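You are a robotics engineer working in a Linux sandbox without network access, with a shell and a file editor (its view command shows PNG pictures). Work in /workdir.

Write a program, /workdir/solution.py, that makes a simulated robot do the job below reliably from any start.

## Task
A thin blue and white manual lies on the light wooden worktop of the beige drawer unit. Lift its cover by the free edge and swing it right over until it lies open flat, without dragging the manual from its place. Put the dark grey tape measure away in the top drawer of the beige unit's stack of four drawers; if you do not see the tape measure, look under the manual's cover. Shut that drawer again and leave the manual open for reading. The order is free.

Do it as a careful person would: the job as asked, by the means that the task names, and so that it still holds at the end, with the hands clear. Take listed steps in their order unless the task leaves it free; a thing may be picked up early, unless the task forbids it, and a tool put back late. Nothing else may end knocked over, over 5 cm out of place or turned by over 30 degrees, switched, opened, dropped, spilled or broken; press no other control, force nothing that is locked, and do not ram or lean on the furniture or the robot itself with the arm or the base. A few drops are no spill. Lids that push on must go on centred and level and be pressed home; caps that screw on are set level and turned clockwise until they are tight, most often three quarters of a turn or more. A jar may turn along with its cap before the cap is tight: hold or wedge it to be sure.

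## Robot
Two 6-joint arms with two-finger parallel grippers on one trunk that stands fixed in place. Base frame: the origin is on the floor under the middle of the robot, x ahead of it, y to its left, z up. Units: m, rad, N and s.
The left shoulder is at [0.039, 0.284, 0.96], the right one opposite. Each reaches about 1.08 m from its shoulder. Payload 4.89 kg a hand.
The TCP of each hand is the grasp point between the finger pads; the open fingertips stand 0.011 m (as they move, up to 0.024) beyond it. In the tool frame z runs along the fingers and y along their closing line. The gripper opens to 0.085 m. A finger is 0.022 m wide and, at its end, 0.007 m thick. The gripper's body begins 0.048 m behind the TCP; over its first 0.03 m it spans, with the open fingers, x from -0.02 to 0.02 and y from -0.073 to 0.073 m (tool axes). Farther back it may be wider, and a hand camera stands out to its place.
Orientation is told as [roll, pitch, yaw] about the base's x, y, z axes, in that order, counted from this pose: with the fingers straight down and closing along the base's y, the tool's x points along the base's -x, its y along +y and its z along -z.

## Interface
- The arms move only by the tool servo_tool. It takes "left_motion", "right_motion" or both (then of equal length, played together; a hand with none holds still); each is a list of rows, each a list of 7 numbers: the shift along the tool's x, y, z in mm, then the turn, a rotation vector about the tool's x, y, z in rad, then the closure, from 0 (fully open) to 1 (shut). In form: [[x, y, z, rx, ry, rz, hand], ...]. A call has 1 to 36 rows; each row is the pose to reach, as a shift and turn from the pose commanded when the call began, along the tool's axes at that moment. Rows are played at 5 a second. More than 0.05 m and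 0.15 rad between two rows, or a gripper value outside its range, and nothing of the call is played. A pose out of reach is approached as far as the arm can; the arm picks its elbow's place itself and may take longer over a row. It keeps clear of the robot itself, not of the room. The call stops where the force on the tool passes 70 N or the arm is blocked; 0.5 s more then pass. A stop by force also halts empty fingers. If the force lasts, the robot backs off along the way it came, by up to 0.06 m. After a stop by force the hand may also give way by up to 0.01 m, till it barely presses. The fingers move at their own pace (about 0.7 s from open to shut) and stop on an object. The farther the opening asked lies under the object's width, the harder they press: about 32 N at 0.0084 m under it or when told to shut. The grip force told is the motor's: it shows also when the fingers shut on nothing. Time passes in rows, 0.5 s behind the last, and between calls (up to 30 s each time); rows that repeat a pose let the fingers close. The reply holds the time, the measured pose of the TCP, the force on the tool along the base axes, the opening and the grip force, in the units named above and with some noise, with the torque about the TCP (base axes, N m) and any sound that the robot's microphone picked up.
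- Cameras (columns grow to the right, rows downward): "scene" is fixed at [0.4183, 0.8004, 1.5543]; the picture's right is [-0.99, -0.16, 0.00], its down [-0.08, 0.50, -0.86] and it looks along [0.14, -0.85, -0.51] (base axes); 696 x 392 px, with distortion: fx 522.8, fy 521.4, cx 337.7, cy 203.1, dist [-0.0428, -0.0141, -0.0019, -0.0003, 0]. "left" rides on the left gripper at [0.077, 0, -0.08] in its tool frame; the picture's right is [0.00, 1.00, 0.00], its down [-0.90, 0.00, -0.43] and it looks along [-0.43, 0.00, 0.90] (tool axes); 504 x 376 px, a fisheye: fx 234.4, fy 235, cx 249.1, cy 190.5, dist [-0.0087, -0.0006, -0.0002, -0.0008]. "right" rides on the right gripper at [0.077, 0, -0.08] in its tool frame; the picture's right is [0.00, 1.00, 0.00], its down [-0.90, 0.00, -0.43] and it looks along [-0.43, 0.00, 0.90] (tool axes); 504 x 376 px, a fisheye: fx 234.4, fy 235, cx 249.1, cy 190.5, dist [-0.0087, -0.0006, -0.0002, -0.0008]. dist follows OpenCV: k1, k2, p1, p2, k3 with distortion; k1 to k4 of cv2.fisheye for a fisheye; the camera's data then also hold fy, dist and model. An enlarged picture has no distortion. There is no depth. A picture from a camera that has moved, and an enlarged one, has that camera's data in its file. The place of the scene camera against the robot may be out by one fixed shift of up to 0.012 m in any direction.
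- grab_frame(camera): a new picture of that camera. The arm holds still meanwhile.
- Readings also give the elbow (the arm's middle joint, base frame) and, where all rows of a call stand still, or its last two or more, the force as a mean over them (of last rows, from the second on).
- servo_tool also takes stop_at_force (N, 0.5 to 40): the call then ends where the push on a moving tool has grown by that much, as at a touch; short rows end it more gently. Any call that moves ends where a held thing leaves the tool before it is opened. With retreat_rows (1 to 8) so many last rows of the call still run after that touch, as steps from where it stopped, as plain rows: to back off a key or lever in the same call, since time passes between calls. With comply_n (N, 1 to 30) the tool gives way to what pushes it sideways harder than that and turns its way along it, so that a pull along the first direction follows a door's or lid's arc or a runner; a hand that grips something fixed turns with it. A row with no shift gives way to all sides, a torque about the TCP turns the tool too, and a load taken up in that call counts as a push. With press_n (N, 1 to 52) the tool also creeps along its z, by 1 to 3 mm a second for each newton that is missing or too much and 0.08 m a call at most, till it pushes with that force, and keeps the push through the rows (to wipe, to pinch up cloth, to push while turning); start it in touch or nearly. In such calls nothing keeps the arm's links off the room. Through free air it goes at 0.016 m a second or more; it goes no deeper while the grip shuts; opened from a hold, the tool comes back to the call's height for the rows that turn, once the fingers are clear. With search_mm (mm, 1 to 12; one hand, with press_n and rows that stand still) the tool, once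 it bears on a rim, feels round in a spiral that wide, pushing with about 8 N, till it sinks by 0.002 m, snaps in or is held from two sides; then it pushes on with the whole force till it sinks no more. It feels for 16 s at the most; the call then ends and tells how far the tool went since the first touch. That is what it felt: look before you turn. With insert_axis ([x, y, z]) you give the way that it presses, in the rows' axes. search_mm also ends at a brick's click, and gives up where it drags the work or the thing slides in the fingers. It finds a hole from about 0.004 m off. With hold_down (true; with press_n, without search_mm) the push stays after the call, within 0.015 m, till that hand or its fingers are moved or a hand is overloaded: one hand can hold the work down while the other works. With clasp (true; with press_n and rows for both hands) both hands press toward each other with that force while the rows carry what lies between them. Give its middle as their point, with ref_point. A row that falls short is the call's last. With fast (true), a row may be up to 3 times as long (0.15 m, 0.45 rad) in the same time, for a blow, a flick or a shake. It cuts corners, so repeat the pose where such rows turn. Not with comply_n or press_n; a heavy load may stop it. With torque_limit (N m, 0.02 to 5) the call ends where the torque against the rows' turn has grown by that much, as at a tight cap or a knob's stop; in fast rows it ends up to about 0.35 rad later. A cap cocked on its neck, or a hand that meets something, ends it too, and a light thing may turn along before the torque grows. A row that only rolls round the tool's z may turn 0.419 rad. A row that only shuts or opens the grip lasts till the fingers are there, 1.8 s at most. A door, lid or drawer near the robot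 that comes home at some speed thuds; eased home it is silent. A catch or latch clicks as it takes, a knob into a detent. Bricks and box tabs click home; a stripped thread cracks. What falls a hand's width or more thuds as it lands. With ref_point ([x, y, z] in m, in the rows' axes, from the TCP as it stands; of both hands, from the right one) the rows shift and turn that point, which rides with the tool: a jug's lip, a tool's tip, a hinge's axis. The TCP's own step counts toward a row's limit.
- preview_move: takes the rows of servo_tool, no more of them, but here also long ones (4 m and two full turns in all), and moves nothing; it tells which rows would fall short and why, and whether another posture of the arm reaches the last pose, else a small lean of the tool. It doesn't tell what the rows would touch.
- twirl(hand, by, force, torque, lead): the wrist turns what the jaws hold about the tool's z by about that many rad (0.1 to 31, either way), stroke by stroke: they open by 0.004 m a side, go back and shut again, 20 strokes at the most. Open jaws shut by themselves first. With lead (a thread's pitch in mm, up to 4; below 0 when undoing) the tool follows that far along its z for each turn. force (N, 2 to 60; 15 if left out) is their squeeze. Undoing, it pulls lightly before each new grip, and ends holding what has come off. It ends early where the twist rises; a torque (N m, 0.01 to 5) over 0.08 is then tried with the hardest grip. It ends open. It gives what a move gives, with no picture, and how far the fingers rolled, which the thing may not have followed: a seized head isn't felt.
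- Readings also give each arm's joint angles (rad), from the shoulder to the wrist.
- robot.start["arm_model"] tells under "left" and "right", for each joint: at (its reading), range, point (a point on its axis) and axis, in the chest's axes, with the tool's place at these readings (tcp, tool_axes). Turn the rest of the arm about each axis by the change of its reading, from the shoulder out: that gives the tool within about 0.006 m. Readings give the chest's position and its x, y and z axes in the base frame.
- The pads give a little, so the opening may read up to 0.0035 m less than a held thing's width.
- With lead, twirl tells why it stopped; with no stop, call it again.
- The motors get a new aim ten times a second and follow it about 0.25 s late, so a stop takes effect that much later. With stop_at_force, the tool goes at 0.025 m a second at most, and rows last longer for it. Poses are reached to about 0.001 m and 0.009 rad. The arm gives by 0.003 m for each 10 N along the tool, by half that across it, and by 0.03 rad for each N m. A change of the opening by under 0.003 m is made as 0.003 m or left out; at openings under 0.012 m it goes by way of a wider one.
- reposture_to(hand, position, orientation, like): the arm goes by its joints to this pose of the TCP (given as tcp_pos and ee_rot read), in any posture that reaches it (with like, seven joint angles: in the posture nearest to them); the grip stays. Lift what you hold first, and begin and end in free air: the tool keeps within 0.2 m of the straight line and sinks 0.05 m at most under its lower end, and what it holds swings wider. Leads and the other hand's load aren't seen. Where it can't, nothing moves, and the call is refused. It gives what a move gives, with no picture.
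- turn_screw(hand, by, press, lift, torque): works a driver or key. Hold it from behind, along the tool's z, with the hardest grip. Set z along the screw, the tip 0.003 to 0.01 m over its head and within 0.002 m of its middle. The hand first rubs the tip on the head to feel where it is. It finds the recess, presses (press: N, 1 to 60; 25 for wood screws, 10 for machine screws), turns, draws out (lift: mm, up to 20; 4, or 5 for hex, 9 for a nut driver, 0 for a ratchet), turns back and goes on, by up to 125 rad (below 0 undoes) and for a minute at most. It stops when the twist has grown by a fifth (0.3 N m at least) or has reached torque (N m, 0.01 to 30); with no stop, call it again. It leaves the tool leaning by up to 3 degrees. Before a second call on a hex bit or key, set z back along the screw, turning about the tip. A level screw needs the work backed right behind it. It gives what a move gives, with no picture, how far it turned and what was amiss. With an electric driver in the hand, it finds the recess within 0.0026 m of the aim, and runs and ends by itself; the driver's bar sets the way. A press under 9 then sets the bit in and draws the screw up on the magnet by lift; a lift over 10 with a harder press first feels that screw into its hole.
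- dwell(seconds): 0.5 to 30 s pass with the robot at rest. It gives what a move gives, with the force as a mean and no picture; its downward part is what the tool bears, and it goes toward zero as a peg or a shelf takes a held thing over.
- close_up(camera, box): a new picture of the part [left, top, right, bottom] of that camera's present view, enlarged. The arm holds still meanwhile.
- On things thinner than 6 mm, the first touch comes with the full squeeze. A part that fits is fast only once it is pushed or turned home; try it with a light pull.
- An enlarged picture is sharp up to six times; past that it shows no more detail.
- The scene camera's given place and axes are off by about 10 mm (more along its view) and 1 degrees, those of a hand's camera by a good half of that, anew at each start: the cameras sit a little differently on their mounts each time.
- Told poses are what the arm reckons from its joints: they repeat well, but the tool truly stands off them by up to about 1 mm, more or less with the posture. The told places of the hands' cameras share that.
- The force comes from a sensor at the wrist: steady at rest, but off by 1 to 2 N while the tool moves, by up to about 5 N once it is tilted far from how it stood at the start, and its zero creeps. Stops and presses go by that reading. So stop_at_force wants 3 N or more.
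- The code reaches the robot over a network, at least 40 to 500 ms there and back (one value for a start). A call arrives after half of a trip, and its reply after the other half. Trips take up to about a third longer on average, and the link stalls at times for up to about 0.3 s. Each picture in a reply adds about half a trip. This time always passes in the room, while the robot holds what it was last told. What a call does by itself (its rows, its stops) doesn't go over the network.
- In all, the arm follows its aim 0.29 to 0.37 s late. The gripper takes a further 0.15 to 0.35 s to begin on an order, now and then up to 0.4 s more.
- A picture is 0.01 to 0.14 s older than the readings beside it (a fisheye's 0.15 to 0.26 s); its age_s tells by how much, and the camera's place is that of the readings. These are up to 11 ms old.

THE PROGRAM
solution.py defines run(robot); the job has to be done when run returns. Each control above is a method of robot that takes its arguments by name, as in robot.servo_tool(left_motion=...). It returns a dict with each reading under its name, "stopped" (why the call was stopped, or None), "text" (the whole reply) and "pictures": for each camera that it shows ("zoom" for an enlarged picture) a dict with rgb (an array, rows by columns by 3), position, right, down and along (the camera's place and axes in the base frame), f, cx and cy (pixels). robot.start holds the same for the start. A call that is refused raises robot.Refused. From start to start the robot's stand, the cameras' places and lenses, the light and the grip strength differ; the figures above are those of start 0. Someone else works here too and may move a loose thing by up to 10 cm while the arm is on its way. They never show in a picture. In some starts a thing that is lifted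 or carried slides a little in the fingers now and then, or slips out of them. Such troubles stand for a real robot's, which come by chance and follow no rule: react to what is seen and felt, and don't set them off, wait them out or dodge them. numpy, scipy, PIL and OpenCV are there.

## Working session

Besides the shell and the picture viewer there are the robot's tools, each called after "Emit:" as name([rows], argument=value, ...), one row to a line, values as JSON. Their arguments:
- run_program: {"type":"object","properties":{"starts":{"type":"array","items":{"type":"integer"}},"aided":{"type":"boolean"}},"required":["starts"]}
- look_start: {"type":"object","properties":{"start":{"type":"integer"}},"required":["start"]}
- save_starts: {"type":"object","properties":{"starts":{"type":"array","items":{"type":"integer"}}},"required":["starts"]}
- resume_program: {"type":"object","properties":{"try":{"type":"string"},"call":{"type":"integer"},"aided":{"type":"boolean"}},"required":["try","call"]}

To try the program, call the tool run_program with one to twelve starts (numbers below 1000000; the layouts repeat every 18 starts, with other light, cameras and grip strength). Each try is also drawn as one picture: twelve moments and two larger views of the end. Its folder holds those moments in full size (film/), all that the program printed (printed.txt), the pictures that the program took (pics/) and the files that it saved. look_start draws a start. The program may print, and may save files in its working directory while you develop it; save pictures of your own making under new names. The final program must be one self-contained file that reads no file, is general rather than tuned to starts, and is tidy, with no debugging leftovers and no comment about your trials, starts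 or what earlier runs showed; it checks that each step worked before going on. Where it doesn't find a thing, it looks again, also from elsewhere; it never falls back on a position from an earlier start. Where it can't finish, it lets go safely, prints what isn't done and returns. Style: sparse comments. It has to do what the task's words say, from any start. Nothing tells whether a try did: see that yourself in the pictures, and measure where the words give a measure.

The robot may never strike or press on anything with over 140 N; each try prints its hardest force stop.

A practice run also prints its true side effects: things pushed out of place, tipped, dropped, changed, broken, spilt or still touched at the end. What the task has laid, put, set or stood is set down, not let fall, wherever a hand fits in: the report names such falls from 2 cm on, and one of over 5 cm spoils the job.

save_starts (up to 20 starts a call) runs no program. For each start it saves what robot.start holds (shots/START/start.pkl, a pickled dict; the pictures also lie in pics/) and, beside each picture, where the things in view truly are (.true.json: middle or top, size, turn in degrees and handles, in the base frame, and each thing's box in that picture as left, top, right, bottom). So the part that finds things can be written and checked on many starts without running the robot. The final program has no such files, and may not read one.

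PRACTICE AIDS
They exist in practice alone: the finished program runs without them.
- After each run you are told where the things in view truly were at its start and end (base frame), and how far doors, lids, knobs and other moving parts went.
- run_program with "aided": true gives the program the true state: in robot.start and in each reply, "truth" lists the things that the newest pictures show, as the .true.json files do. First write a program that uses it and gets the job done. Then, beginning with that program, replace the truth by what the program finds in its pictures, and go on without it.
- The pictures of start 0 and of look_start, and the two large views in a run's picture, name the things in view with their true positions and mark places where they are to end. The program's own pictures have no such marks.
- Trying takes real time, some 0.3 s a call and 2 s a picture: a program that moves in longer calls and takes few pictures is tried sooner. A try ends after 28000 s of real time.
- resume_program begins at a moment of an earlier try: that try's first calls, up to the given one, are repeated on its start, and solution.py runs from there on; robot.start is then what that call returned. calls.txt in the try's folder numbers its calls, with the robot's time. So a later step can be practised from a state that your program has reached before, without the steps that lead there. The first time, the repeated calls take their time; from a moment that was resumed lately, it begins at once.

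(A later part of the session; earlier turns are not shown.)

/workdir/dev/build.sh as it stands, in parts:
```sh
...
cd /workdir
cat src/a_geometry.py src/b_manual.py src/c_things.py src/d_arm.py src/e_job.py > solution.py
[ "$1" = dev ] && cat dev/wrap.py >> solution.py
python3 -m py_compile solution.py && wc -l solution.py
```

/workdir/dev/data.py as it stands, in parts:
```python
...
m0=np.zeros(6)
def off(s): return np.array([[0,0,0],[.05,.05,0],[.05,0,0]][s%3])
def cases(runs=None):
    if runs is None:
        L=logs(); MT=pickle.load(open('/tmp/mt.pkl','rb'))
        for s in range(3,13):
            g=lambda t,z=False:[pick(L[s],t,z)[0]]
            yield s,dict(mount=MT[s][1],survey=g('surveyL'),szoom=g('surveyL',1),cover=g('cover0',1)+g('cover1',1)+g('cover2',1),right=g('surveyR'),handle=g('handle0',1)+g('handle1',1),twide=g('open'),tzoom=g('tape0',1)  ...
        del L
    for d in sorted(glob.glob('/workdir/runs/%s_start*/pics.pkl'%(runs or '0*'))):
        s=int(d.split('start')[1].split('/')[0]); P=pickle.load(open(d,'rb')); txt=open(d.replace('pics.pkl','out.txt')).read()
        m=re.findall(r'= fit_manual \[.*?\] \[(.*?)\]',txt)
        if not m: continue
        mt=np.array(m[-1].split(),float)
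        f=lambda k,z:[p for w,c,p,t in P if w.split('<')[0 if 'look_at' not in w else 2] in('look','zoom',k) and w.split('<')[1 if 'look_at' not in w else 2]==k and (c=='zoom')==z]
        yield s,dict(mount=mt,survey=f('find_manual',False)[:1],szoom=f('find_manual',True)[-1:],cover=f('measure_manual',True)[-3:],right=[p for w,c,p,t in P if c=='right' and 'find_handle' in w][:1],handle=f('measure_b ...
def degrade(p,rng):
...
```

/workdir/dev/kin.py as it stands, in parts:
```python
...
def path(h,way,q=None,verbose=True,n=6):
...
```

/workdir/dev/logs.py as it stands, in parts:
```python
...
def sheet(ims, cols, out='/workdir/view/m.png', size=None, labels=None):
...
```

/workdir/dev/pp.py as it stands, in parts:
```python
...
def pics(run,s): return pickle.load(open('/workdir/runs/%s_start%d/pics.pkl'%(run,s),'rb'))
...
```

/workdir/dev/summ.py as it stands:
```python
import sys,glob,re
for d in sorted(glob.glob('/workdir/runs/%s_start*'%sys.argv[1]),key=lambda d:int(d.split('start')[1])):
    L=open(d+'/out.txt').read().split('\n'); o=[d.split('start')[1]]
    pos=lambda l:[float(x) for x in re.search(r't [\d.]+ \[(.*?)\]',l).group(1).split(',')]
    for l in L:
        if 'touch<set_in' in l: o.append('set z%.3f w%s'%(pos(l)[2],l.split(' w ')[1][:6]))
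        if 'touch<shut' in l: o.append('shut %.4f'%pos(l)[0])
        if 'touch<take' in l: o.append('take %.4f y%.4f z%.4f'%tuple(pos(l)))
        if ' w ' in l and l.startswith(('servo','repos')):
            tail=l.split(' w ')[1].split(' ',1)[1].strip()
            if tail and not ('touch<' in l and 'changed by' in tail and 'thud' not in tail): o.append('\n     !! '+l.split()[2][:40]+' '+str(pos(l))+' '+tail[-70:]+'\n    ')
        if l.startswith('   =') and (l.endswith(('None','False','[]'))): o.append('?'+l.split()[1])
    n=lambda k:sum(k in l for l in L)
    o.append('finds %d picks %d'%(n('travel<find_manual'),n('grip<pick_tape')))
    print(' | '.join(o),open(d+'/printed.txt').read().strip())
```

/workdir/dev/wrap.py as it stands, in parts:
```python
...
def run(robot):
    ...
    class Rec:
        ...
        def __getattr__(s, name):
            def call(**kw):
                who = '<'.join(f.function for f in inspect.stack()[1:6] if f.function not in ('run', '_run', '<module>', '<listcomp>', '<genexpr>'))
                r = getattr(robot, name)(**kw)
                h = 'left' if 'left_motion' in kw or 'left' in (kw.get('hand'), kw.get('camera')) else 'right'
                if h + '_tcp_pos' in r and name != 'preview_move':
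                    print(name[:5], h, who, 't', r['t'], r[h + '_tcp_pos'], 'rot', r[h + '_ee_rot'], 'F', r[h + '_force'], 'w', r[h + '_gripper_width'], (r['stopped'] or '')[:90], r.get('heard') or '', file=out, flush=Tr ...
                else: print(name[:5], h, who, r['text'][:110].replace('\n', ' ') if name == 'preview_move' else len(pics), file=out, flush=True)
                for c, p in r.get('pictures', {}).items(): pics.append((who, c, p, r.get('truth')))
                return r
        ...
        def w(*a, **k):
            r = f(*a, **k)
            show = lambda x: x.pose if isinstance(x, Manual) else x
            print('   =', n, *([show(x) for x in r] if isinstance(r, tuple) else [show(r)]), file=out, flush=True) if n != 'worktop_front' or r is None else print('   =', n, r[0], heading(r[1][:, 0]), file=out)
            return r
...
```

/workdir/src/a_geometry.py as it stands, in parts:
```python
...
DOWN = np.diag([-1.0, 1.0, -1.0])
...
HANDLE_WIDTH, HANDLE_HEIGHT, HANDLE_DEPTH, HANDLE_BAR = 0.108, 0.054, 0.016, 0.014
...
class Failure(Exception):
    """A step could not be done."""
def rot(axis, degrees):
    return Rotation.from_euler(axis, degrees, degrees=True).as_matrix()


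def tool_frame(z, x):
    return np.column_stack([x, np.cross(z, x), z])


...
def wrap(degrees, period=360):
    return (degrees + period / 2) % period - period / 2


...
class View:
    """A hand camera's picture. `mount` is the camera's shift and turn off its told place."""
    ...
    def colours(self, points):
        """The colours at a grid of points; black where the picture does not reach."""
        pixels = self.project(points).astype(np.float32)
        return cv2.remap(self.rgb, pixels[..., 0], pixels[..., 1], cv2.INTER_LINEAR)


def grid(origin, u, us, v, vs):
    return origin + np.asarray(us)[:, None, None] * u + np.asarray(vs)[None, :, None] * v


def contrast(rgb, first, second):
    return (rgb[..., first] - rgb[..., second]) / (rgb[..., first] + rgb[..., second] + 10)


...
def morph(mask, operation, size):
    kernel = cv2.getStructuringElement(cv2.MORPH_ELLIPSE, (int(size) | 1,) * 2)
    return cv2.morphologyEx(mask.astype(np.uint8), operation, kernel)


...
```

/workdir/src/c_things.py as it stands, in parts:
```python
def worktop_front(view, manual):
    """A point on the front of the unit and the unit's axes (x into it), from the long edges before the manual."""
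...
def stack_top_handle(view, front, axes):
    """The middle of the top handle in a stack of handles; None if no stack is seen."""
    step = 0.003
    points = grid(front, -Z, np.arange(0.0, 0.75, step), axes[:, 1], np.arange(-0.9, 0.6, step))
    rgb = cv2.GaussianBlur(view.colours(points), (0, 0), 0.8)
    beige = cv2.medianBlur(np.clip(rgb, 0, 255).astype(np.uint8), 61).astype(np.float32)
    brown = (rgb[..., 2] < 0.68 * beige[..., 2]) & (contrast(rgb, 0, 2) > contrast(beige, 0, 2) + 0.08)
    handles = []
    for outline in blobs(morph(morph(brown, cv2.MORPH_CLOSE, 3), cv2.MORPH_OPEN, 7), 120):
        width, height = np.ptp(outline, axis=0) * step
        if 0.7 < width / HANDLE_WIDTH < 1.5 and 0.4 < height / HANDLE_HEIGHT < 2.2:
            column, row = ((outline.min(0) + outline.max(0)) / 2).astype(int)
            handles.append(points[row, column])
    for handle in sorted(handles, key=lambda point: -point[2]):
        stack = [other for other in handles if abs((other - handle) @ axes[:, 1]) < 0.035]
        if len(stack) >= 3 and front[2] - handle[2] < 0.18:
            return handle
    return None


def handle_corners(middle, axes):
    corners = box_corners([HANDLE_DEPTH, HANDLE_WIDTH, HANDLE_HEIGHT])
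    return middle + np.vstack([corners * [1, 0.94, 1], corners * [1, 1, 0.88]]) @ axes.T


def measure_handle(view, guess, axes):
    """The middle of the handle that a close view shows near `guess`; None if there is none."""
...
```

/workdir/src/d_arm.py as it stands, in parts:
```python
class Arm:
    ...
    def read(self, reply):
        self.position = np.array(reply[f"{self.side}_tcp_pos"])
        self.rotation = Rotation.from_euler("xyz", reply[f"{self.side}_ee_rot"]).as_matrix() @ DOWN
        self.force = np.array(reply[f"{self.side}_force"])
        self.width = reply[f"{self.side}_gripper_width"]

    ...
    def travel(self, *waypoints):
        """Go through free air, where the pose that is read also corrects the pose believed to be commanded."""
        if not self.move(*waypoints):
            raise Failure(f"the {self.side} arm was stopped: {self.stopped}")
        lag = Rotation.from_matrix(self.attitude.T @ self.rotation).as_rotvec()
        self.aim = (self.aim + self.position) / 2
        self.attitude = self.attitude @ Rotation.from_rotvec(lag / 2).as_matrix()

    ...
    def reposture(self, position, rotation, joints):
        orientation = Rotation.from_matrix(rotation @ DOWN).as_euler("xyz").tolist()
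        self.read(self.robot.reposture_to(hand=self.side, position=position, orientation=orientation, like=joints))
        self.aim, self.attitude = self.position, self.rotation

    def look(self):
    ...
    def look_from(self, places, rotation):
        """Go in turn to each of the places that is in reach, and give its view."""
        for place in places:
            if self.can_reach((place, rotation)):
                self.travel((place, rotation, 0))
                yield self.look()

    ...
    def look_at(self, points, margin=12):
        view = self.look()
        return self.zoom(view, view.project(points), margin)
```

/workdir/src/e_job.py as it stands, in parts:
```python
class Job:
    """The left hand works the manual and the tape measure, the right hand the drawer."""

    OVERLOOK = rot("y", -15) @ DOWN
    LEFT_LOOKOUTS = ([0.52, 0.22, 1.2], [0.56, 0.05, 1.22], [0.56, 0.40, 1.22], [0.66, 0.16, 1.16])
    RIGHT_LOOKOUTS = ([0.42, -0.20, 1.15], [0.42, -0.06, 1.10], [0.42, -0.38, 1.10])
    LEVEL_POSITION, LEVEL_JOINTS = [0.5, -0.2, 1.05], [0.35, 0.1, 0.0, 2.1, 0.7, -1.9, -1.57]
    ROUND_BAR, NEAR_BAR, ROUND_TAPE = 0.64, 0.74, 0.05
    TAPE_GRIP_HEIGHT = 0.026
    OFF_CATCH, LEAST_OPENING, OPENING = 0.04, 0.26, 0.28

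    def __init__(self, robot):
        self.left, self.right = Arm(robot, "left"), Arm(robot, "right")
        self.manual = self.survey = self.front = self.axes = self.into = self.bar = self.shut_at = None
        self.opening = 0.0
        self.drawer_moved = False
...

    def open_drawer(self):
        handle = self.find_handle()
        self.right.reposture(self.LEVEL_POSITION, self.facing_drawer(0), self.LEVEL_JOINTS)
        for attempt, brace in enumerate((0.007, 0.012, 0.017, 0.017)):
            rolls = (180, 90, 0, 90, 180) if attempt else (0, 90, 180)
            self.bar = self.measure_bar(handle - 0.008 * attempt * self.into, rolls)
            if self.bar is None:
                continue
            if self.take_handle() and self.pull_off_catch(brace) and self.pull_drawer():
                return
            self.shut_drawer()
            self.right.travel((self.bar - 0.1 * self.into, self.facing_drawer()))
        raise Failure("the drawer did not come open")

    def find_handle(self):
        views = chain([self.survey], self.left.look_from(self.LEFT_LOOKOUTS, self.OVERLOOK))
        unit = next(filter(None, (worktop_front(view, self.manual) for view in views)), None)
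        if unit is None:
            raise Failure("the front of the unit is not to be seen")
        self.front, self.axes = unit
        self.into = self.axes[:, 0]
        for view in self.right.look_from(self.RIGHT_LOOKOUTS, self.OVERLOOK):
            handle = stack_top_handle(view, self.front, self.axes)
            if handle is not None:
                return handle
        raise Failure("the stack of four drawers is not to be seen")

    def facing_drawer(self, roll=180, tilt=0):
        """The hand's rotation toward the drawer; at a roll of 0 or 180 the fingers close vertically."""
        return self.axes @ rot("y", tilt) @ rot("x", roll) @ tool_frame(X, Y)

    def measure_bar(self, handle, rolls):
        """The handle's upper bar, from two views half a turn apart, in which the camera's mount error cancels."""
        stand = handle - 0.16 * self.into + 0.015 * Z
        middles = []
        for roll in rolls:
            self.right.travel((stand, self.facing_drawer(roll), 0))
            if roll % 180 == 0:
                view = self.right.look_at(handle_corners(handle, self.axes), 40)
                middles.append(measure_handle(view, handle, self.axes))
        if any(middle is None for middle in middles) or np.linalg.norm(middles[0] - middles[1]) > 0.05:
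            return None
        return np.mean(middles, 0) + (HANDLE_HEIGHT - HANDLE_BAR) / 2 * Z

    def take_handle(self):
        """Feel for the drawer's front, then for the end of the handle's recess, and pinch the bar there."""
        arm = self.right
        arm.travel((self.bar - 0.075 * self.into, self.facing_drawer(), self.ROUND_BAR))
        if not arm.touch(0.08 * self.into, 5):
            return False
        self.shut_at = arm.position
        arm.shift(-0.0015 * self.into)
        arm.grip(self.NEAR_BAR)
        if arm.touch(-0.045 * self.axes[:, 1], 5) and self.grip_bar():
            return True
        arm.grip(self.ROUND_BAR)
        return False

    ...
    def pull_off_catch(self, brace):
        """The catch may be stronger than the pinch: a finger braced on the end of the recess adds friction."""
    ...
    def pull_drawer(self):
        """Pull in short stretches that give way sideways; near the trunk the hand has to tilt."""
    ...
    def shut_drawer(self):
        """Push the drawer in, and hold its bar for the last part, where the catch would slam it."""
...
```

```bash
cd /workdir && python3 - <<'EOF'
p='src/e_job.py'; s=open(p).read()
s=s.replace('''    LEVEL_POSITION, LEVEL_JOINTS = [0.5, -0.2, 1.05], [0.35, 0.1, 0.0, 2.1, 0.7, -1.9, -1.57]
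''','''    FLIPPED_JOINTS = [-0.06, -0.4, 0.0, 2.23, 0.26, -0.55, -1.57]
''')
s=s.replace('''        self.right.reposture(self.LEVEL_POSITION, self.facing_drawer(0), self.LEVEL_JOINTS)
''','''        self.flip_wrist()
''')
s=s.replace('''    def facing_drawer(self, roll=180, tilt=0):''','''    def flip_wrist(self):
        """Change to the posture in which the level right hand can come close to the trunk."""
        for rise in (0.0, 0.05, 0.1):
            self.right.travel(([0.36, -0.12, 1.12 + rise], rot("x", 50) @ DOWN))
            if self.right.reposture([0.42, -0.1, 1.15 + rise], rot("z", 55) @ tool_frame(X, Y), self.FLIPPED_JOINTS):
                self.right.travel(([0.48, -0.18, 1.03], self.facing_drawer(0)))
                return
        raise Failure("the right arm finds no way to the drawer")

    def facing_drawer(self, roll=180, tilt=0):''')
open(p,'w').write(s)
p='src/d_arm.py'; s=open(p).read()
s=s.replace('''        self.read(self.robot.reposture_to(hand=self.side, position=position, orientation=orientation, like=joints))
        self.aim, self.attitude = self.position, self.rotation
''','''        try:
            reply = self.robot.reposture_to(hand=self.side, position=position, orientation=orientation, like=joints)
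        except self.robot.Refused:
            return False
        self.read(reply)
        self.aim, self.attitude = self.position, self.rotation
        return np.linalg.norm(self.position - position) < 0.01
''')
open(p,'w').write(s)
p='dev/wrap.py'; s=open(p).read()
s=s.replace("                r = getattr(robot, name)(**kw)\n","                try: r = getattr(robot, name)(**kw)\n                except robot.Refused as e: print('REFUSED', name, who, e, file=out, flush=True); raise\n")
s=s.replace("r.get('heard') or '', file","r.get('heard') or '', r[h + '_joint angles'] if name == 'reposture_to' else '', file")
open(p,'w').write(s)
p='dev/summ.py'; s=open(p).read()
s=s.replace("        if ' w ' in l and l.startswith(('servo','repos')):","        if l.startswith('REFUSED'): o.append(l)\n        if ' w ' in l and l.startswith('servo'):").replace("n('travel<find_manual')","n('look<look_from<find_manual')")
s=s.replace("if 'touch<take' in l:","if 'touch<take' in l and 'take' not in ' '.join(o):")
open(p,'w').write(s)
EOF
dev/build.sh dev
```

```text
934 solution.py
```

Emit:
run_program(starts=[45,46,47,48,49,50])

```text
start 45: the program ran to its end; ended at 181 s after 112 calls; force stops 0; side effects: none; picture: runs/016_start45/film.png
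truly, at the start (base frame, m): manual cover middle [0.88, 0.139, 0.924], turned to 32.7 degrees (shut 0.0, open 178.0); beige unit top drawer middle [0.902, -0.161, 0.742], slid to 0.0 (shut 0.0, open 0.4); tape measure middle [0.888, 0.155, 0.899], turned 0.0 degrees
truly, at the end (base frame, m): manual cover middle [0.88, -0.001, 0.888], turned to 178.0 degrees (shut 0.0, open 178.0); beige unit top drawer middle [0.902, -0.161, 0.742], slid to -0.0 (shut 0.0, open 0.4); tape measure middle [0.863, -0.278, 0.728], turned 0.0 degrees; spanner middle [0.825, -0.055, 0.716], turned -92.0 degrees; spanner middle [0.869, -0.06, 0.716], turned -90.0 degrees; spanner middle [0.916, -0.076, 0.716], turned -89.0 degrees; beige unit second drawer middle [0.904, -0.161, 0.606], slid to 0.0 (shut 0.0, open 0.4)
truly, parts that move: manual cover turns from 0 (shut) to 178 (open) degrees: 32.7 at the start, 32.7 to 178 on the way, 178 at the end; beige unit top drawer slides from 0 (shut) to 400 (open) mm: 0 at the start, 0 to 275.8 on the way, -0 at the end; beige unit wide drawer slides from 0 (shut) to 400 (open) mm: 0 at the start, 0 to 0 on the way, 0 at the end; lower left rack third row third drawer slides from 0 (shut) to 122 (open) mm: -0 at the start, -0 to -0 on the way, -0 at the end; lower left rack second row third drawer slides from 0 (shut) to 122 (open) mm: 0 at the start, 0 to 0 on the way, 0 at the end; lower left rack top row third drawer slides from 0 (shut) to 122 (open) mm: -0 at the start, -0 to -0 on the way, -0 at the end; lower left rack bottom row third drawer slides from 0 (shut) to 122 (open) mm: 0 at the start, 0 to 0 on the way, 0 at the end; lower right rack third row first drawer slides from 0 (shut) to 122 (open) mm: -0 at the start,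 -0 to -0 on the way, -0 at the end

start 46: the program ran to its end; ended at 219 s after 112 calls; force stops 0; side effects: none; picture: runs/016_start46/film.png
truly, at the start (base frame, m): manual cover middle [0.93, 0.189, 0.924], turned to 32.7 degrees (shut 0.0, open 178.0); beige unit top drawer middle [0.952, -0.111, 0.742], slid to 0.0 (shut 0.0, open 0.4); tape measure middle [0.938, 0.205, 0.899], turned 0.0 degrees
truly, at the end (base frame, m): manual cover middle [0.93, 0.051, 0.888], turned to 178.0 degrees (shut 0.0, open 178.0); beige unit top drawer middle [0.952, -0.111, 0.742], slid to -0.0 (shut 0.0, open 0.4); tape measure middle [0.913, -0.221, 0.728], turned 0.0 degrees; spanner middle [0.875, -0.005, 0.716], turned -92.0 degrees; spanner middle [0.919, -0.01, 0.716], turned -90.0 degrees; spanner middle [0.966, -0.026, 0.716], turned -89.0 degrees; beige unit second drawer middle [0.954, -0.111, 0.606], slid to 0.0 (shut 0.0, open 0.4)
truly, parts that move: manual cover turns from 0 (shut) to 178 (open) degrees: 32.7 at the start, 32.7 to 178 on the way, 178 at the end; beige unit top drawer slides from 0 (shut) to 400 (open) mm: 0 at the start, 0 to 275.2 on the way, -0 at the end; beige unit wide drawer slides from 0 (shut) to 400 (open) mm: 0 at the start, 0 to 0 on the way, 0 at the end; lower left rack third row third drawer slides from 0 (shut) to 122 (open) mm: -0 at the start, -0 to -0 on the way, -0 at the end; lower left rack second row third drawer slides from 0 (shut) to 122 (open) mm: 0 at the start, 0 to 0 on the way, 0 at the end; lower left rack top row third drawer slides from 0 (shut) to 122 (open) mm: -0 at the start, -0 to -0 on the way, -0 at the end; lower left rack bottom row third drawer slides from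 0 (shut) to 122 (open) mm: 0 at the start, 0 to 0 on the way, 0 at the end; lower right rack third row first drawer slides from 0 (shut) to 122 (open) mm: -0 at the start, -0 to -0 on the way, -0 at the end

start 47: the program ran to its end; ended at 190 s after 112 calls; force stops 0; side effects: none; picture: runs/016_start47/film.png
truly, at the start (base frame, m): manual cover middle [0.93, 0.139, 0.924], turned to 32.7 degrees (shut 0.0, open 178.0); beige unit top drawer middle [0.952, -0.161, 0.742], slid to 0.0 (shut 0.0, open 0.4); tape measure middle [0.938, 0.155, 0.899], turned 0.0 degrees
truly, at the end (base frame, m): manual cover middle [0.93, 0.001, 0.888], turned to 178.0 degrees (shut 0.0, open 178.0); beige unit top drawer middle [0.952, -0.161, 0.742], slid to -0.0 (shut 0.0, open 0.4); tape measure middle [0.911, -0.274, 0.728], turned 0.0 degrees; spanner middle [0.832, -0.045, 0.716], turned -88.0 degrees; spanner middle [0.833, -0.258, 0.716], turned -90.0 degrees; spanner middle [0.875, -0.055, 0.716], turned -92.0 degrees; spanner middle [0.919, -0.06, 0.716], turned -90.0 degrees; spanner middle [0.966, -0.076, 0.716], turned -89.0 degrees; beige unit second drawer middle [0.954, -0.161, 0.606], slid to 0.0 (shut 0.0, open 0.4)
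truly, parts that move: manual cover turns from 0 (shut) to 178 (open) degrees: 32.7 at the start, 32.7 to 178 on the way, 178 at the end; beige unit top drawer slides from 0 (shut) to 400 (open) mm: 0 at the start, 0 to 275.9 on the way, -0 at the end; beige unit wide drawer slides from 0 (shut) to 400 (open) mm: 0 at the start, 0 to 0 on the way, 0 at the end; lower left rack third row third drawer slides from 0 (shut) to 122 (open) mm: -0 at the start, -0 to -0 on the way, -0 at the end; lower left rack second row third drawer slides from 0 (shut) to 122 (open) mm: 0 at the start, 0 to 0 on the way, 0 at the end; lower left rack top row third drawer slides from 0 (shut) to 122 (open) mm: -0 at the start, -0 to -0 on the way, -0 at the end; lower right rack third row first drawer slides from 0 (shut) to 122 (open) mm: -0 at the start, -0 to -0 on the way, -0 at the end; lower left rack bottom row third drawer slides from 0 (shut) to 122 (open) mm: 0 at the start, 0 to 0 on the way, 0 at the end

start 48: the program ran to its end; ended at 122 s after 84 calls; force stops 0; side effects: none; picture: runs/016_start48/film.png
truly, at the start (base frame, m): manual cover middle [0.88, 0.139, 0.924], turned to 32.7 degrees (shut 0.0, open 178.0); beige unit top drawer middle [0.902, -0.161, 0.742], slid to 0.0 (shut 0.0, open 0.4); tape measure middle [0.888, 0.155, 0.899], turned 0.0 degrees
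truly, at the end (base frame, m): manual cover middle [0.879, 0.003, 0.888], turned to 178.0 degrees (shut 0.0, open 178.0); beige unit top drawer middle [0.902, -0.161, 0.742], slid to 0.0 (shut 0.0, open 0.4); tape measure middle [0.887, 0.155, 0.899], turned 0.0 degrees
truly, parts that move: manual cover turns from 0 (shut) to 178 (open) degrees: 32.7 at the start, 32.7 to 178 on the way, 178 at the end; beige unit top drawer slides from 0 (shut) to 400 (open) mm: 0 at the start, 0 to 0 on the way, 0 at the end; beige unit wide drawer slides from 0 (shut) to 400 (open) mm: 0 at the start, 0 to 0 on the way, 0 at the end; lower left rack third row third drawer slides from 0 (shut) to 122 (open) mm: -0 at the start, -0 to -0 on the way, -0 at the end; lower left rack second row third drawer slides from 0 (shut) to 122 (open) mm: 0 at the start, 0 to 0 on the way, 0 at the end; lower left rack top row third drawer slides from 0 (shut) to 122 (open) mm: -0 at the start, -0 to -0 on the way, -0 at the end; lower left rack bottom row third drawer slides from 0 (shut) to 122 (open) mm: 0 at the start, 0 to 0 on the way, 0 at the end; lower right rack third row first drawer slides from 0 (shut) to 122 (open) mm: -0 at the start, -0 to -0 on the way, -0 at the end
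Not done: putting the tape measure away: the drawer did not come open

start 49: the program ran to its end; ended at 160 s after 112 calls; force stops 0; side effects: none; picture: runs/016_start49/film.png
truly, at the start (base frame, m): manual cover middle [0.93, 0.189, 0.924], turned to 32.7 degrees (shut 0.0, open 178.0); beige unit top drawer middle [0.952, -0.111, 0.742], slid to 0.0 (shut 0.0, open 0.4); tape measure middle [0.938, 0.205, 0.899], turned 0.0 degrees
truly, at the end (base frame, m): manual cover middle [0.93, 0.051, 0.888], turned to 178.0 degrees (shut 0.0, open 178.0); beige unit top drawer middle [0.952, -0.111, 0.742], slid to -0.0 (shut 0.0, open 0.4); tape measure middle [0.911, -0.215, 0.728], turned 0.0 degrees; spanner middle [0.875, -0.005, 0.716], turned -92.0 degrees; spanner middle [0.919, -0.01, 0.716], turned -90.0 degrees; spanner middle [0.966, -0.026, 0.716], turned -89.0 degrees; beige unit second drawer middle [0.954, -0.111, 0.606], slid to 0.0 (shut 0.0, open 0.4)
truly, parts that move: manual cover turns from 0 (shut) to 178 (open) degrees: 32.7 at the start, 32.7 to 178 on the way, 178 at the end; beige unit top drawer slides from 0 (shut) to 400 (open) mm: 0 at the start, 0 to 275.2 on the way, -0 at the end; beige unit wide drawer slides from 0 (shut) to 400 (open) mm: 0 at the start, 0 to 0 on the way, 0 at the end; lower left rack third row third drawer slides from 0 (shut) to 122 (open) mm: -0 at the start, -0 to -0 on the way, -0 at the end; lower left rack second row third drawer slides from 0 (shut) to 122 (open) mm: 0 at the start, 0 to 0 on the way, 0 at the end; lower left rack top row third drawer slides from 0 (shut) to 122 (open) mm: -0 at the start, -0 to -0 on the way, -0 at the end; lower left rack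 bottom row third drawer slides from 0 (shut) to 122 (open) mm: 0 at the start, 0 to 0 on the way, 0 at the end; lower right rack third row first drawer slides from 0 (shut) to 122 (open) mm: -0 at the start, -0 to -0 on the way, -0 at the end

start 50: the program ran to its end; ended at 182 s after 112 calls; force stops 0; side effects: none; picture: runs/016_start50/film.png
truly, at the start (base frame, m): manual cover middle [0.93, 0.139, 0.924], turned to 32.7 degrees (shut 0.0, open 178.0); beige unit top drawer middle [0.952, -0.161, 0.742], slid to 0.0 (shut 0.0, open 0.4); tape measure middle [0.938, 0.155, 0.899], turned 0.0 degrees
truly, at the end (base frame, m): manual cover middle [0.93, 0.0, 0.888], turned to 178.0 degrees (shut 0.0, open 178.0); beige unit top drawer middle [0.952, -0.161, 0.742], slid to -0.0 (shut 0.0, open 0.4); tape measure middle [0.915, -0.27, 0.728], turned 0.0 degrees; spanner middle [0.875, -0.055, 0.716], turned -92.0 degrees; spanner middle [0.919, -0.06, 0.716], turned -90.0 degrees; spanner middle [0.966, -0.076, 0.716], turned -89.0 degrees; beige unit second drawer middle [0.954, -0.161, 0.606], slid to 0.0 (shut 0.0, open 0.4)
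truly, parts that move: manual cover turns from 0 (shut) to 178 (open) degrees: 32.7 at the start, 32.7 to 178 on the way, 178 at the end; beige unit top drawer slides from 0 (shut) to 400 (open) mm: 0 at the start, 0 to 275.9 on the way, -0 at the end; beige unit wide drawer slides from 0 (shut) to 400 (open) mm: 0 at the start, 0 to 0 on the way, 0 at the end; lower left rack third row third drawer slides from 0 (shut) to 122 (open) mm: -0 at the start, -0 to -0 on the way, -0 at the end; lower left rack second row third drawer slides from 0 (shut) to 122 (open) mm: 0 at the start, 0 to 0 on the way, 0 at the end; lower left rack top row third drawer slides from 0 (shut) to 122 (open) mm: -0 at the start, -0 to -0 on the way, -0 at the end; lower left rack bottom row third drawer slides from 0 (shut) to 122 (open) mm: 0 at the start, 0 to 0 on the way, 0 at the end; lower right rack third row first drawer slides from 0 (shut) to 122 (open) mm: -0 at the start, -0 to -0 on the way, -0 at the end
```

```bash
cd /workdir && python3 dev/summ.py 016; grep -h "^repos" runs/016*/out.txt | cut -c1-220; grep "   = " runs/016_start48/out.txt | tail -14; cat dev/pp.py; sed -n 1,40p dev/logs.py; python3 - <<'EOF'
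import sys; sys.path.insert(0,'/workdir/dev')
from pp import *
P=pics('016',48)
R=[p['rgb'] for w,c,p,t in P if 'find_handle' in w or ('measure_bar' in w and c=='zoom')]
sheet(R[:6],3,420)
EOF
```

```text
45 | take 0.6775 y-0.1590 z0.7874 | set z0.738 w0.06 s | shut 0.6776 | finds 1 picks 1 
46 | take 0.7279 y-0.1119 z0.7877 | set z0.739 w0.0601 | shut 0.7277 | finds 1 picks 1 
47 | take 0.7277 y-0.1590 z0.7872 | set z0.739 w0.06 s | shut 0.7277 | finds 1 picks 1 
48 | ?measure_handle | ?measure_handle | ?measure_handle | ?measure_handle | ?measure_handle | ?measure_handle | ?measure_handle | ?measure_handle | ?measure_handle | ?measure_handle | ?measure_handle | finds 1 picks 0 Not done: putting the tape measure away: the drawer did not come open
49 | take 0.7278 y-0.1092 z0.7874 | set z0.739 w0.0598 | shut 0.7278 | finds 1 picks 1 
50 | take 0.7270 y-0.1601 z0.7874 | set z0.739 w0.06 s | shut 0.7271 | finds 1 picks 1 
repos right reposture<flip_wrist<open_drawer<stow_tape t 49.7 [0.42, -0.0999, 1.1501] rot [1.572, 0.0, -0.607] F [0.3, 1.0, 0.9] w 0.0852   [-0.059, -0.398, 0.0, 2.232, 0.269, -0.548, -1.567]
repos right reposture<flip_wrist<open_drawer<stow_tape t 62.0 [0.42, -0.0999, 1.1499] rot [1.572, -0.002, -0.606] F [1.7, 1.7, -1.0] w 0.0851   [-0.059, -0.396, 0.0, 2.231, 0.267, -0.546, -1.571]
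repos right reposture<flip_wrist<open_drawer<stow_tape t 53.8 [0.4203, -0.1, 1.1501] rot [1.569, -0.003, -0.613] F [-0.5, 1.2, 3.3] w 0.0852   [-0.056, -0.398, 0.0, 2.231, 0.26, -0.557, -1.576]
repos right reposture<flip_wrist<open_drawer<stow_tape t 52.0 [0.4206, -0.0999, 1.1497] rot [1.573, 0.0, -0.614] F [-2.1, 0.7, -0.8] w 0.0851   [-0.054, -0.398, 0.0, 2.234, 0.269, -0.56, -1.567]
repos right reposture<flip_wrist<open_drawer<stow_tape t 43.7 [0.4201, -0.0999, 1.1502] rot [1.567, 0.0, -0.612] F [-1.3, 0.0, -0.9] w 0.0851   [-0.054, -0.396, 0.0, 2.227, 0.253, -0.559, -1.578]
repos right reposture<flip_wrist<open_drawer<stow_tape t 50.9 [0.4198, -0.1001, 1.1497] rot [1.573, -0.003, -0.611] F [-7.4, -1.4, -7.7] w 0.0852   [-0.056, -0.4, 0.0, 2.234, 0.265, -0.555, -1.573]
   = worktop_front [0.692  0.1505 0.8809] -2.220446049250313e-16
   = stack_top_handle [ 0.692  -0.1855  0.8479]
   = measure_handle None
   = measure_handle None
   = measure_handle None
   = measure_handle None
   = measure_handle None
   = measure_handle None
   = measure_handle None
   = measure_handle None
   = measure_handle None
   = measure_handle None
   = measure_handle None
   = fit_manual [  0.8802   0.0763   0.8873  -0.3431 178.5763] [-0.008  -0.0038  0.0012 -0.013   0.0069 -0.0009] 1.0
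import pickle,glob,sys
sys.path.insert(0,'/workdir/dev')
from logs import *
def pics(run,s): return pickle.load(open('/workdir/runs/%s_start%d/pics.pkl'%(run,s),'rb'))
def sel(P,key,zoom=None): return [p for w,c,p,t in P if key in w and (zoom is None or (c=='zoom')==zoom)]
import pickle, glob, numpy as np
from PIL import Image, ImageDraw
def logs(pat='/workdir/runs/00[678]_start*'):
    out = {}
    for d in glob.glob(pat):
        try: out[int(d.split('start')[1])] = pickle.load(open(d + '/log.pkl', 'rb'))
        except Exception as e: pass
    return dict(sorted(out.items()))
def pick(L, tag, zoom=False):
    for t, c, p, tr in L:
        if t == tag and (c == 'zoom') == zoom: return p, tr
    return None, None
def sheet(ims, cols, out='/workdir/view/m.png', size=None, labels=None):
    ims = [Image.fromarray(np.ascontiguousarray(i)).convert('RGB') for i in ims]
    if size:
        ims = [i.resize((int(i.width * min(size[0] / i.width, size[1] / i.height)), int(i.height * min(size[0] / i.width, size[1] / i.height))), Image.LANCZOS) for i in ims]
    w = max(i.width for i in ims); h = max(i.height for i in ims)
    W = Image.new('RGB', (w * cols, h * ((len(ims) + cols - 1) // cols)))
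    for k, i in enumerate(ims):
        W.paste(i, (k % cols * w, k // cols * h))
        if labels: ImageDraw.Draw(W).text((k % cols * w + 3, k // cols * h + 3), str(labels[k]), fill='red')
    W.save(out)Traceback (most recent call last):
    format = EXTENSION[ext]
             ~~~~~~~~~^^^^^
KeyError: ''

The above exception was the direct cause of the following exception:

Traceback (most recent call last):
  File "<stdin>", line 5, in <module>
  File "/workdir/dev/logs.py", line 22, in sheet
    W.save(out)
    ~~~~~~^^^^^
ValueError: unknown file extension: 
```

```bash
cd /workdir && cat > /tmp/sh.py <<'EOF'
import sys; sys.path.insert(0,'/workdir/dev')
from data import *
P=pics('016',48)
p=[p for w,c,p,t in P if 'find_handle' in w][0]
v=View(p,m0); front=np.array([.692,.1505,.8809]); axes=np.eye(3)
step = 0.003
points = grid(front, -Z, np.arange(0.0, 0.75, step), axes[:, 1], np.arange(-0.9, 0.6, step))
rgb = cv2.GaussianBlur(v.colours(points), (0, 0), 0.8)
beige = cv2.medianBlur(np.clip(rgb, 0, 255).astype(np.uint8), 61).astype(np.float32)
brown = (rgb[..., 2] < 0.68 * beige[..., 2]) & (contrast(rgb, 0, 2) > contrast(beige, 0, 2) + 0.08)
m=morph(morph(brown, cv2.MORPH_CLOSE, 3), cv2.MORPH_OPEN, 7)
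sheet([p['rgb'],rgb.astype(np.uint8),m*255,[p['rgb'] for w,c,p,t in P if 'measure_bar' in w and c=='zoom'][0]],2,size=(600,400))
EOF
python3 /tmp/sh.py
```

```text
(no output)
```

View /workdir/view/m.png

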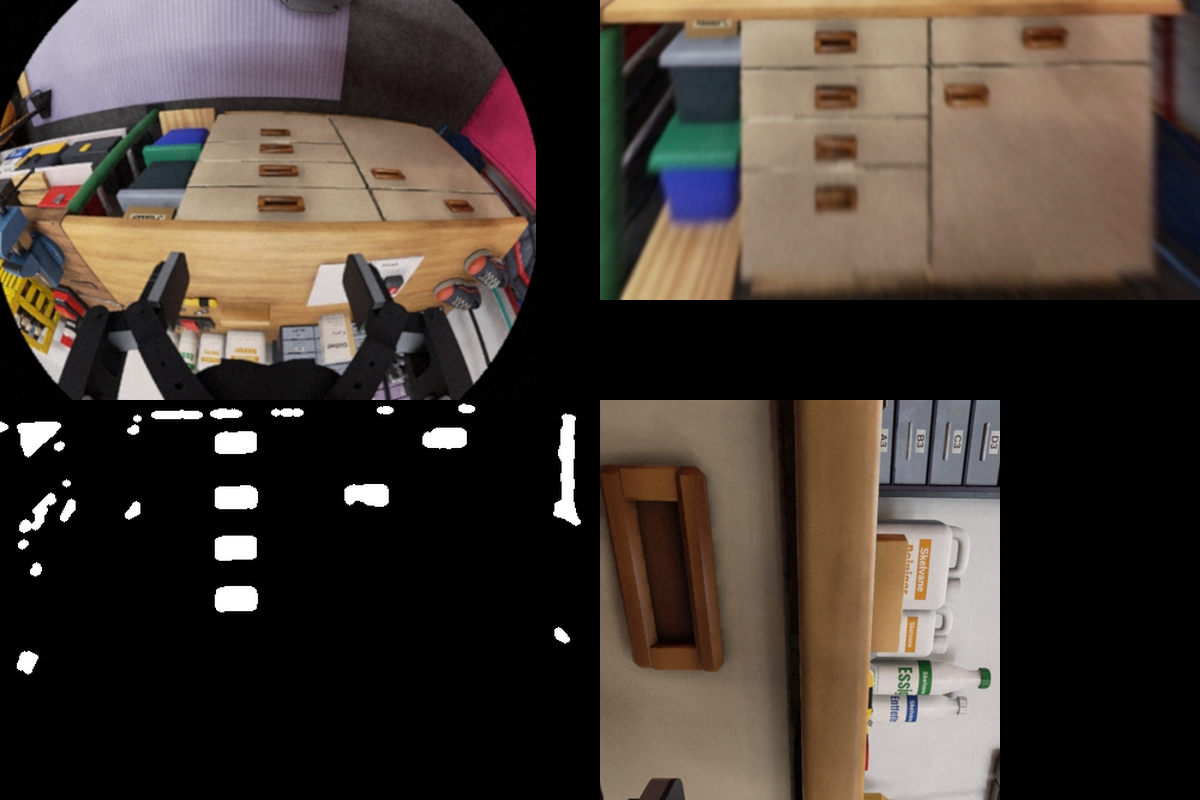

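```bash
cd /workdir && python3 - <<'EOF'
p='src/e_job.py'; s=open(p).read()
a=s.index("    def open_drawer(self):"); b=s.index("    def flip_wrist(self):")
s=s[:a]+'''    def open_drawer(self):
        self.find_front()
        self.flip_wrist()
        brace = 0.007
        for view in self.right.look_from(self.RIGHT_LOOKOUTS * 2, self.facing_drawer(0, 25)):
            handle = stack_top_handle(view, self.front, self.axes)
            if handle is None:
                continue
            stand = handle - 0.16 * self.into + 0.015 * Z
            if self.measure_bar(handle, stand) and self.take_handle():
                if self.pull_off_catch(brace) and self.pull_drawer():
                    return
                self.shut_drawer()
                brace = min(brace + 0.005, 0.017)
            self.right.travel((stand, self.facing_drawer(180)), (stand, self.facing_drawer(90)))
        raise Failure("the top drawer of the stack was not found or did not come open")

    def find_front(self):
        for view in chain([self.survey], self.left.look_from(self.LEFT_LOOKOUTS, self.OVERLOOK)):
            unit = worktop_front(view, self.manual)
            if unit:
                self.front, self.axes = unit
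                self.into = self.axes[:, 0]
                return
        raise Failure("the front of the unit is not to be seen")

'''+s[b:]
s=s.replace("RIGHT_LOOKOUTS = ([0.42, -0.20, 1.15], [0.42, -0.06, 1.10], [0.42, -0.38, 1.10])","RIGHT_LOOKOUTS = ([0.44, -0.18, 0.9], [0.46, -0.06, 0.92], [0.44, -0.32, 0.88])")
s=s.replace('''                self.right.travel(([0.48, -0.18, 1.03], self.facing_drawer(0)))
''','')
a=s.index("    def measure_bar(self"); b=s.index("    def take_handle(self):")
s=s[:a]+'''    def measure_bar(self, handle, stand):
        """Place the handle's upper bar by two views half a turn apart, in which the camera's mount error cancels."""
        middles = []
        for rolls in ([0], [90, 180]):
            self.right.travel(*[(stand, self.facing_drawer(roll), 0) for roll in rolls])
            view = self.right.look_at(handle_corners(handle, self.axes), 40)
            middles.append(measure_handle(view, handle, self.axes))
        if any(middle is None for middle in middles) or np.linalg.norm(middles[0] - middles[1]) > 0.05:
            return False
        self.bar = np.mean(middles, 0) + (HANDLE_HEIGHT - HANDLE_BAR) / 2 * Z
        return True

'''+s[b:]
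open(p,'w').write(s)
p='src/c_things.py'; s=open(p).read()
s=s.replace("points = grid(front, -Z, np.arange(0.0, 0.75, step), axes[:, 1], np.arange(-0.9, 0.6, step))","points = grid(front, -Z, np.arange(0.05, 0.75, step), axes[:, 1], np.arange(-0.9, 0.6, step))")
s=s.replace("0.4 < height / HANDLE_HEIGHT < 2.2","0.65 < height / HANDLE_HEIGHT < 2.2")
s=s.replace("if len(stack) >= 3 and front[2] - handle[2] < 0.18:","if len(stack) >= 3 and 0.08 < front[2] - handle[2] < 0.18:")
open(p,'w').write(s)
p='dev/data.py'; s=open(p).read()
s=s.replace("def off(s): return np.array([[0,0,0],[.05,.05,0],[.05,0,0]][s%3])","def off(s): return np.array([[0,0,0],[.05,.05,0],[.05,0,0]][1 if s%18==15 else s%3])")
s=s.replace("""f=lambda k,z:[p for w,c,p,t in P if w.split('<')[0 if 'look_at' not in w else 2] in('look','zoom',k) and w.split('<')[1 if 'look_at' not in w else 2]==k and (c=='zoom')==z]""",
"""f=lambda k,z:[p for w,c,p,t in P if [x for x in w.split('<') if x not in('look','zoom','look_at','look_from')][:1]==[k] and (c=='zoom')==z]""")
s=s.replace("if c=='right' and 'find_handle' in w][:1]","if c=='right' and 'measure_bar' not in w][:1]")
open(p,'w').write(s)
EOF
dev/build.sh dev; python3 dev/stress.py 4 front 01[1456]
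```

```text
931 solution.py
front 116 min [-24.  -1.] med [0. 1.] max [4. 5.] FAIL 0 []
stack 116 min [-22.9 -11.7 -23. ] med [ 0.6 -3.6  4. ] max [ 6.7  9.7 34. ] FAIL 0 []
handle 112 min [-2.9 -1.2 -1.1] med [15.   0.8  0.4] max [24.3  5.3  1.1] FAIL 0 []
```

Emit:
run_program(starts=[48,51,52,53])

```text
start 48: the program ran to its end; ended at 181 s after 110 calls; force stops 0; side effects: none; picture: runs/017_start48/film.png
truly, at the start (base frame, m): manual cover middle [0.88, 0.139, 0.924], turned to 32.7 degrees (shut 0.0, open 178.0); beige unit top drawer middle [0.902, -0.161, 0.742], slid to 0.0 (shut 0.0, open 0.4); tape measure middle [0.888, 0.155, 0.899], turned 0.0 degrees
truly, at the end (base frame, m): manual cover middle [0.88, 0.002, 0.888], turned to 178.0 degrees (shut 0.0, open 178.0); beige unit top drawer middle [0.902, -0.161, 0.742], slid to -0.0 (shut 0.0, open 0.4); tape measure middle [0.862, -0.268, 0.728], turned 0.0 degrees; spanner middle [0.825, -0.055, 0.716], turned -92.0 degrees; spanner middle [0.869, -0.06, 0.716], turned -90.0 degrees; spanner middle [0.916, -0.076, 0.716], turned -89.0 degrees; beige unit second drawer middle [0.904, -0.161, 0.606], slid to 0.0 (shut 0.0, open 0.4)
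truly, parts that move: manual cover turns from 0 (shut) to 178 (open) degrees: 32.7 at the start, 32.7 to 178 on the way, 178 at the end; beige unit top drawer slides from 0 (shut) to 400 (open) mm: 0 at the start, 0 to 275.4 on the way, -0 at the end; beige unit wide drawer slides from 0 (shut) to 400 (open) mm: 0 at the start, 0 to 0 on the way, 0 at the end; lower left rack third row third drawer slides from 0 (shut) to 122 (open) mm: -0 at the start, -0 to -0 on the way, -0 at the end; lower left rack second row third drawer slides from 0 (shut) to 122 (open) mm: 0 at the start, 0 to 0 on the way, 0 at the end; lower left rack top row third drawer slides from 0 (shut) to 122 (open) mm: -0 at the start, -0 to -0 on the way, -0 at the end; lower left rack bottom row third drawer slides from 0 (shut) to 122 (open) mm: 0 at the start, 0 to 0 on the way, 0 at the end; lower right rack third row first drawer slides from 0 (shut) to 122 (open) mm: -0 at the start, -0 to -0 on the way, -0 at the end

start 51: the program ran to its end; ended at 220 s after 110 calls; force stops 0; side effects: none; picture: runs/017_start51/film.png
truly, at the start (base frame, m): manual cover middle [0.93, 0.189, 0.924], turned to 32.7 degrees (shut 0.0, open 178.0); beige unit top drawer middle [0.952, -0.111, 0.742], slid to 0.0 (shut 0.0, open 0.4); tape measure middle [0.938, 0.205, 0.899], turned 0.0 degrees
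truly, at the end (base frame, m): manual cover middle [0.93, 0.052, 0.888], turned to 178.0 degrees (shut 0.0, open 178.0); beige unit top drawer middle [0.952, -0.111, 0.742], slid to -0.0 (shut 0.0, open 0.4); tape measure middle [0.912, -0.222, 0.728], turned 0.0 degrees; spanner middle [0.875, -0.005, 0.716], turned -92.0 degrees; spanner middle [0.919, -0.01, 0.716], turned -90.0 degrees; spanner middle [0.966, -0.026, 0.716], turned -89.0 degrees; beige unit second drawer middle [0.954, -0.111, 0.606], slid to 0.0 (shut 0.0, open 0.4)
truly, parts that move: manual cover turns from 0 (shut) to 178 (open) degrees: 32.7 at the start, 32.7 to 178 on the way, 178 at the end; beige unit top drawer slides from 0 (shut) to 400 (open) mm: 0 at the start, 0 to 275.1 on the way, -0 at the end; beige unit wide drawer slides from 0 (shut) to 400 (open) mm: 0 at the start, 0 to 0 on the way, 0 at the end; lower left rack third row third drawer slides from 0 (shut) to 122 (open) mm: -0 at the start, -0 to -0 on the way, -0 at the end; lower left rack second row third drawer slides from 0 (shut) to 122 (open) mm: 0 at the start, 0 to 0 on the way, 0 at the end; lower left rack top row third drawer slides from 0 (shut) to 122 (open) mm: -0 at the start, -0 to -0 on the way, -0 at the end; lower left rack bottom row third drawer slides from 0 (shut) to 122 (open) mm: 0 at the start, 0 to 0 on the way, 0 at the end; lower right rack third row first drawer slides from 0 (shut) to 122 (open) mm: -0 at the start, -0 to -0 on the way, -0 at the end

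start 52: the program ran to its end; ended at 167 s after 110 calls; force stops 0; side effects: none; picture: runs/017_start52/film.png
truly, at the start (base frame, m): manual cover middle [0.93, 0.139, 0.924], turned to 32.7 degrees (shut 0.0, open 178.0); beige unit top drawer middle [0.952, -0.161, 0.742], slid to 0.0 (shut 0.0, open 0.4); tape measure middle [0.938, 0.155, 0.899], turned 0.0 degrees
truly, at the end (base frame, m): manual cover middle [0.93, 0.003, 0.888], turned to 178.0 degrees (shut 0.0, open 178.0); beige unit top drawer middle [0.952, -0.161, 0.742], slid to -0.0 (shut 0.0, open 0.4); tape measure middle [0.913, -0.27, 0.728], turned 0.0 degrees; spanner middle [0.875, -0.055, 0.716], turned -92.0 degrees; spanner middle [0.919, -0.06, 0.716], turned -90.0 degrees; spanner middle [0.966, -0.076, 0.716], turned -89.0 degrees; beige unit second drawer middle [0.954, -0.161, 0.606], slid to 0.0 (shut 0.0, open 0.4)
truly, parts that move: manual cover turns from 0 (shut) to 178 (open) degrees: 32.7 at the start, 32.7 to 178 on the way, 178 at the end; beige unit top drawer slides from 0 (shut) to 400 (open) mm: 0 at the start, 0 to 277 on the way, -0 at the end; beige unit wide drawer slides from 0 (shut) to 400 (open) mm: 0 at the start, 0 to 0 on the way, 0 at the end; lower left rack third row third drawer slides from 0 (shut) to 122 (open) mm: -0 at the start, -0 to -0 on the way, -0 at the end; lower left rack second row third drawer slides from 0 (shut) to 122 (open) mm: 0 at the start, 0 to 0 on the way, 0 at the end; lower left rack top row third drawer slides from 0 (shut) to 122 (open) mm: -0 at the start, -0 to -0 on the way, -0 at the end; lower left rack bottom row third drawer slides from 0 (shut) to 122 (open) mm: 0 at the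 start, 0 to 0 on the way, 0 at the end; lower right rack third row first drawer slides from 0 (shut) to 122 (open) mm: -0 at the start, -0 to -0 on the way, -0 at the end

start 53: the program ran to its end; ended at 168 s after 110 calls; force stops 0; side effects: none; picture: runs/017_start53/film.png
truly, at the start (base frame, m): manual cover middle [0.93, 0.139, 0.924], turned to 32.7 degrees (shut 0.0, open 178.0); beige unit top drawer middle [0.952, -0.161, 0.742], slid to 0.0 (shut 0.0, open 0.4); tape measure middle [0.938, 0.155, 0.899], turned 0.0 degrees
truly, at the end (base frame, m): manual cover middle [0.929, 0.002, 0.888], turned to 178.0 degrees (shut 0.0, open 178.0); beige unit top drawer middle [0.952, -0.161, 0.742], slid to -0.0 (shut 0.0, open 0.4); tape measure middle [0.913, -0.268, 0.728], turned -1.0 degrees; spanner middle [0.875, -0.055, 0.716], turned -92.0 degrees; spanner middle [0.919, -0.06, 0.716], turned -90.0 degrees; spanner middle [0.966, -0.076, 0.716], turned -89.0 degrees; beige unit second drawer middle [0.954, -0.161, 0.606], slid to 0.0 (shut 0.0, open 0.4)
truly, parts that move: manual cover turns from 0 (shut) to 178 (open) degrees: 32.7 at the start, 32.7 to 178 on the way, 178 at the end; beige unit top drawer slides from 0 (shut) to 400 (open) mm: 0 at the start, 0 to 276.4 on the way, -0 at the end; beige unit wide drawer slides from 0 (shut) to 400 (open) mm: 0 at the start, 0 to 0 on the way, 0 at the end; lower left rack third row third drawer slides from 0 (shut) to 122 (open) mm: -0 at the start, -0 to -0 on the way, -0 at the end; lower left rack second row third drawer slides from 0 (shut) to 122 (open) mm: 0 at the start, 0 to 0 on the way, 0 at the end; lower left rack top row third drawer slides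 from 0 (shut) to 122 (open) mm: -0 at the start, -0 to -0 on the way, -0 at the end; lower right rack third row first drawer slides from 0 (shut) to 122 (open) mm: -0 at the start, -0 to -0 on the way, -0 at the end; lower left rack bottom row third drawer slides from 0 (shut) to 122 (open) mm: 0 at the start, 0 to 0 on the way, 0 at the end
```

```bash
cd /workdir && sed -i 's/^def off(s).*/def off(s): return np.array([[0,0,0],[.05,.05,0],[.05,0,0]][{15:1,16:2}.get(s%18,s%3)])/' dev/data.py && python3 dev/summ.py 017; grep -h "= stack_top\|= measure_handle" runs/017*/out.txt; python3 dev/stress.py 25 front 017; cat > /tmp/sh.py <<'EOF'
import sys; sys.path.insert(0,'/workdir/dev')
from data import *
ims=[]
for s in (48,51,52):
    P=pics('017',s)
    p=[p for w,c,p,t in P if c=='right'][0]
    v=View(p,m0); front=np.array([.692,.1505,.8809])+off(s); axes=np.eye(3)
    step = 0.003
    points = grid(front, -Z, np.arange(0.05, 0.75, step), axes[:, 1], np.arange(-0.9, 0.6, step))
    rgb = cv2.GaussianBlur(v.colours(points), (0, 0), 0.8)
    beige = cv2.medianBlur(np.clip(rgb, 0, 255).astype(np.uint8), 61).astype(np.float32)
    brown = (rgb[..., 2] < 0.68 * beige[..., 2]) & (contrast(rgb, 0, 2) > contrast(beige, 0, 2) + 0.08)
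    m=morph(morph(brown, cv2.MORPH_CLOSE, 3), cv2.MORPH_OPEN, 7)
    ims+=[p['rgb'],rgb.astype(np.uint8),m*255]
sheet(ims,3,size=(440,300))
EOF
python3 /tmp/sh.py
```

```text
48 | take 0.6774 y-0.1570 z0.7877 | set z0.739 w0.0599 | shut 0.6776 | finds 1 picks 1 
51 | take 0.7277 y-0.1106 z0.7867 | set z0.740 w0.0601 | shut 0.7276 | finds 1 picks 1 
52 | take 0.7278 y-0.1599 z0.7867 | set z0.738 w0.06 s | shut 0.7277 | finds 1 picks 1 
53 | take 0.7271 y-0.1615 z0.7866 | set z0.739 w0.0598 | shut 0.7270 | finds 1 picks 1 
   = stack_top_handle [ 0.6922 -0.1616  0.7707]
   = measure_handle [ 0.7122 -0.1663  0.7688]
   = measure_handle [ 0.7117 -0.1473  0.7673]
   = stack_top_handle [ 0.7425 -0.1019  0.7715]
   = measure_handle [ 0.7524 -0.1036  0.7704]
   = measure_handle [ 0.7523 -0.1163  0.7636]
   = stack_top_handle [ 0.7402 -0.154   0.7666]
   = measure_handle [ 0.7463 -0.1579  0.7671]
   = measure_handle [ 0.7462 -0.161   0.7671]
   = stack_top_handle [ 0.7375 -0.1577  0.7735]
   = measure_handle [ 0.754  -0.1608  0.7721]
   = measure_handle [ 0.7559 -0.1624  0.7614]
front 100 min [-4. -1.] med [-1. -0.] max [2. 1.] FAIL 0 []
stack 100 min [  -4.5 -452.3    1. ] med [-1.   1.3  4. ] max [2.5 7.  7. ] FAIL 0 []
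handle 99 min [ 5.1 -1.6 -0.3] med [13.7  0.5  0. ] max [21.5  3.3  1. ] FAIL 1 [(51, 20)]
```

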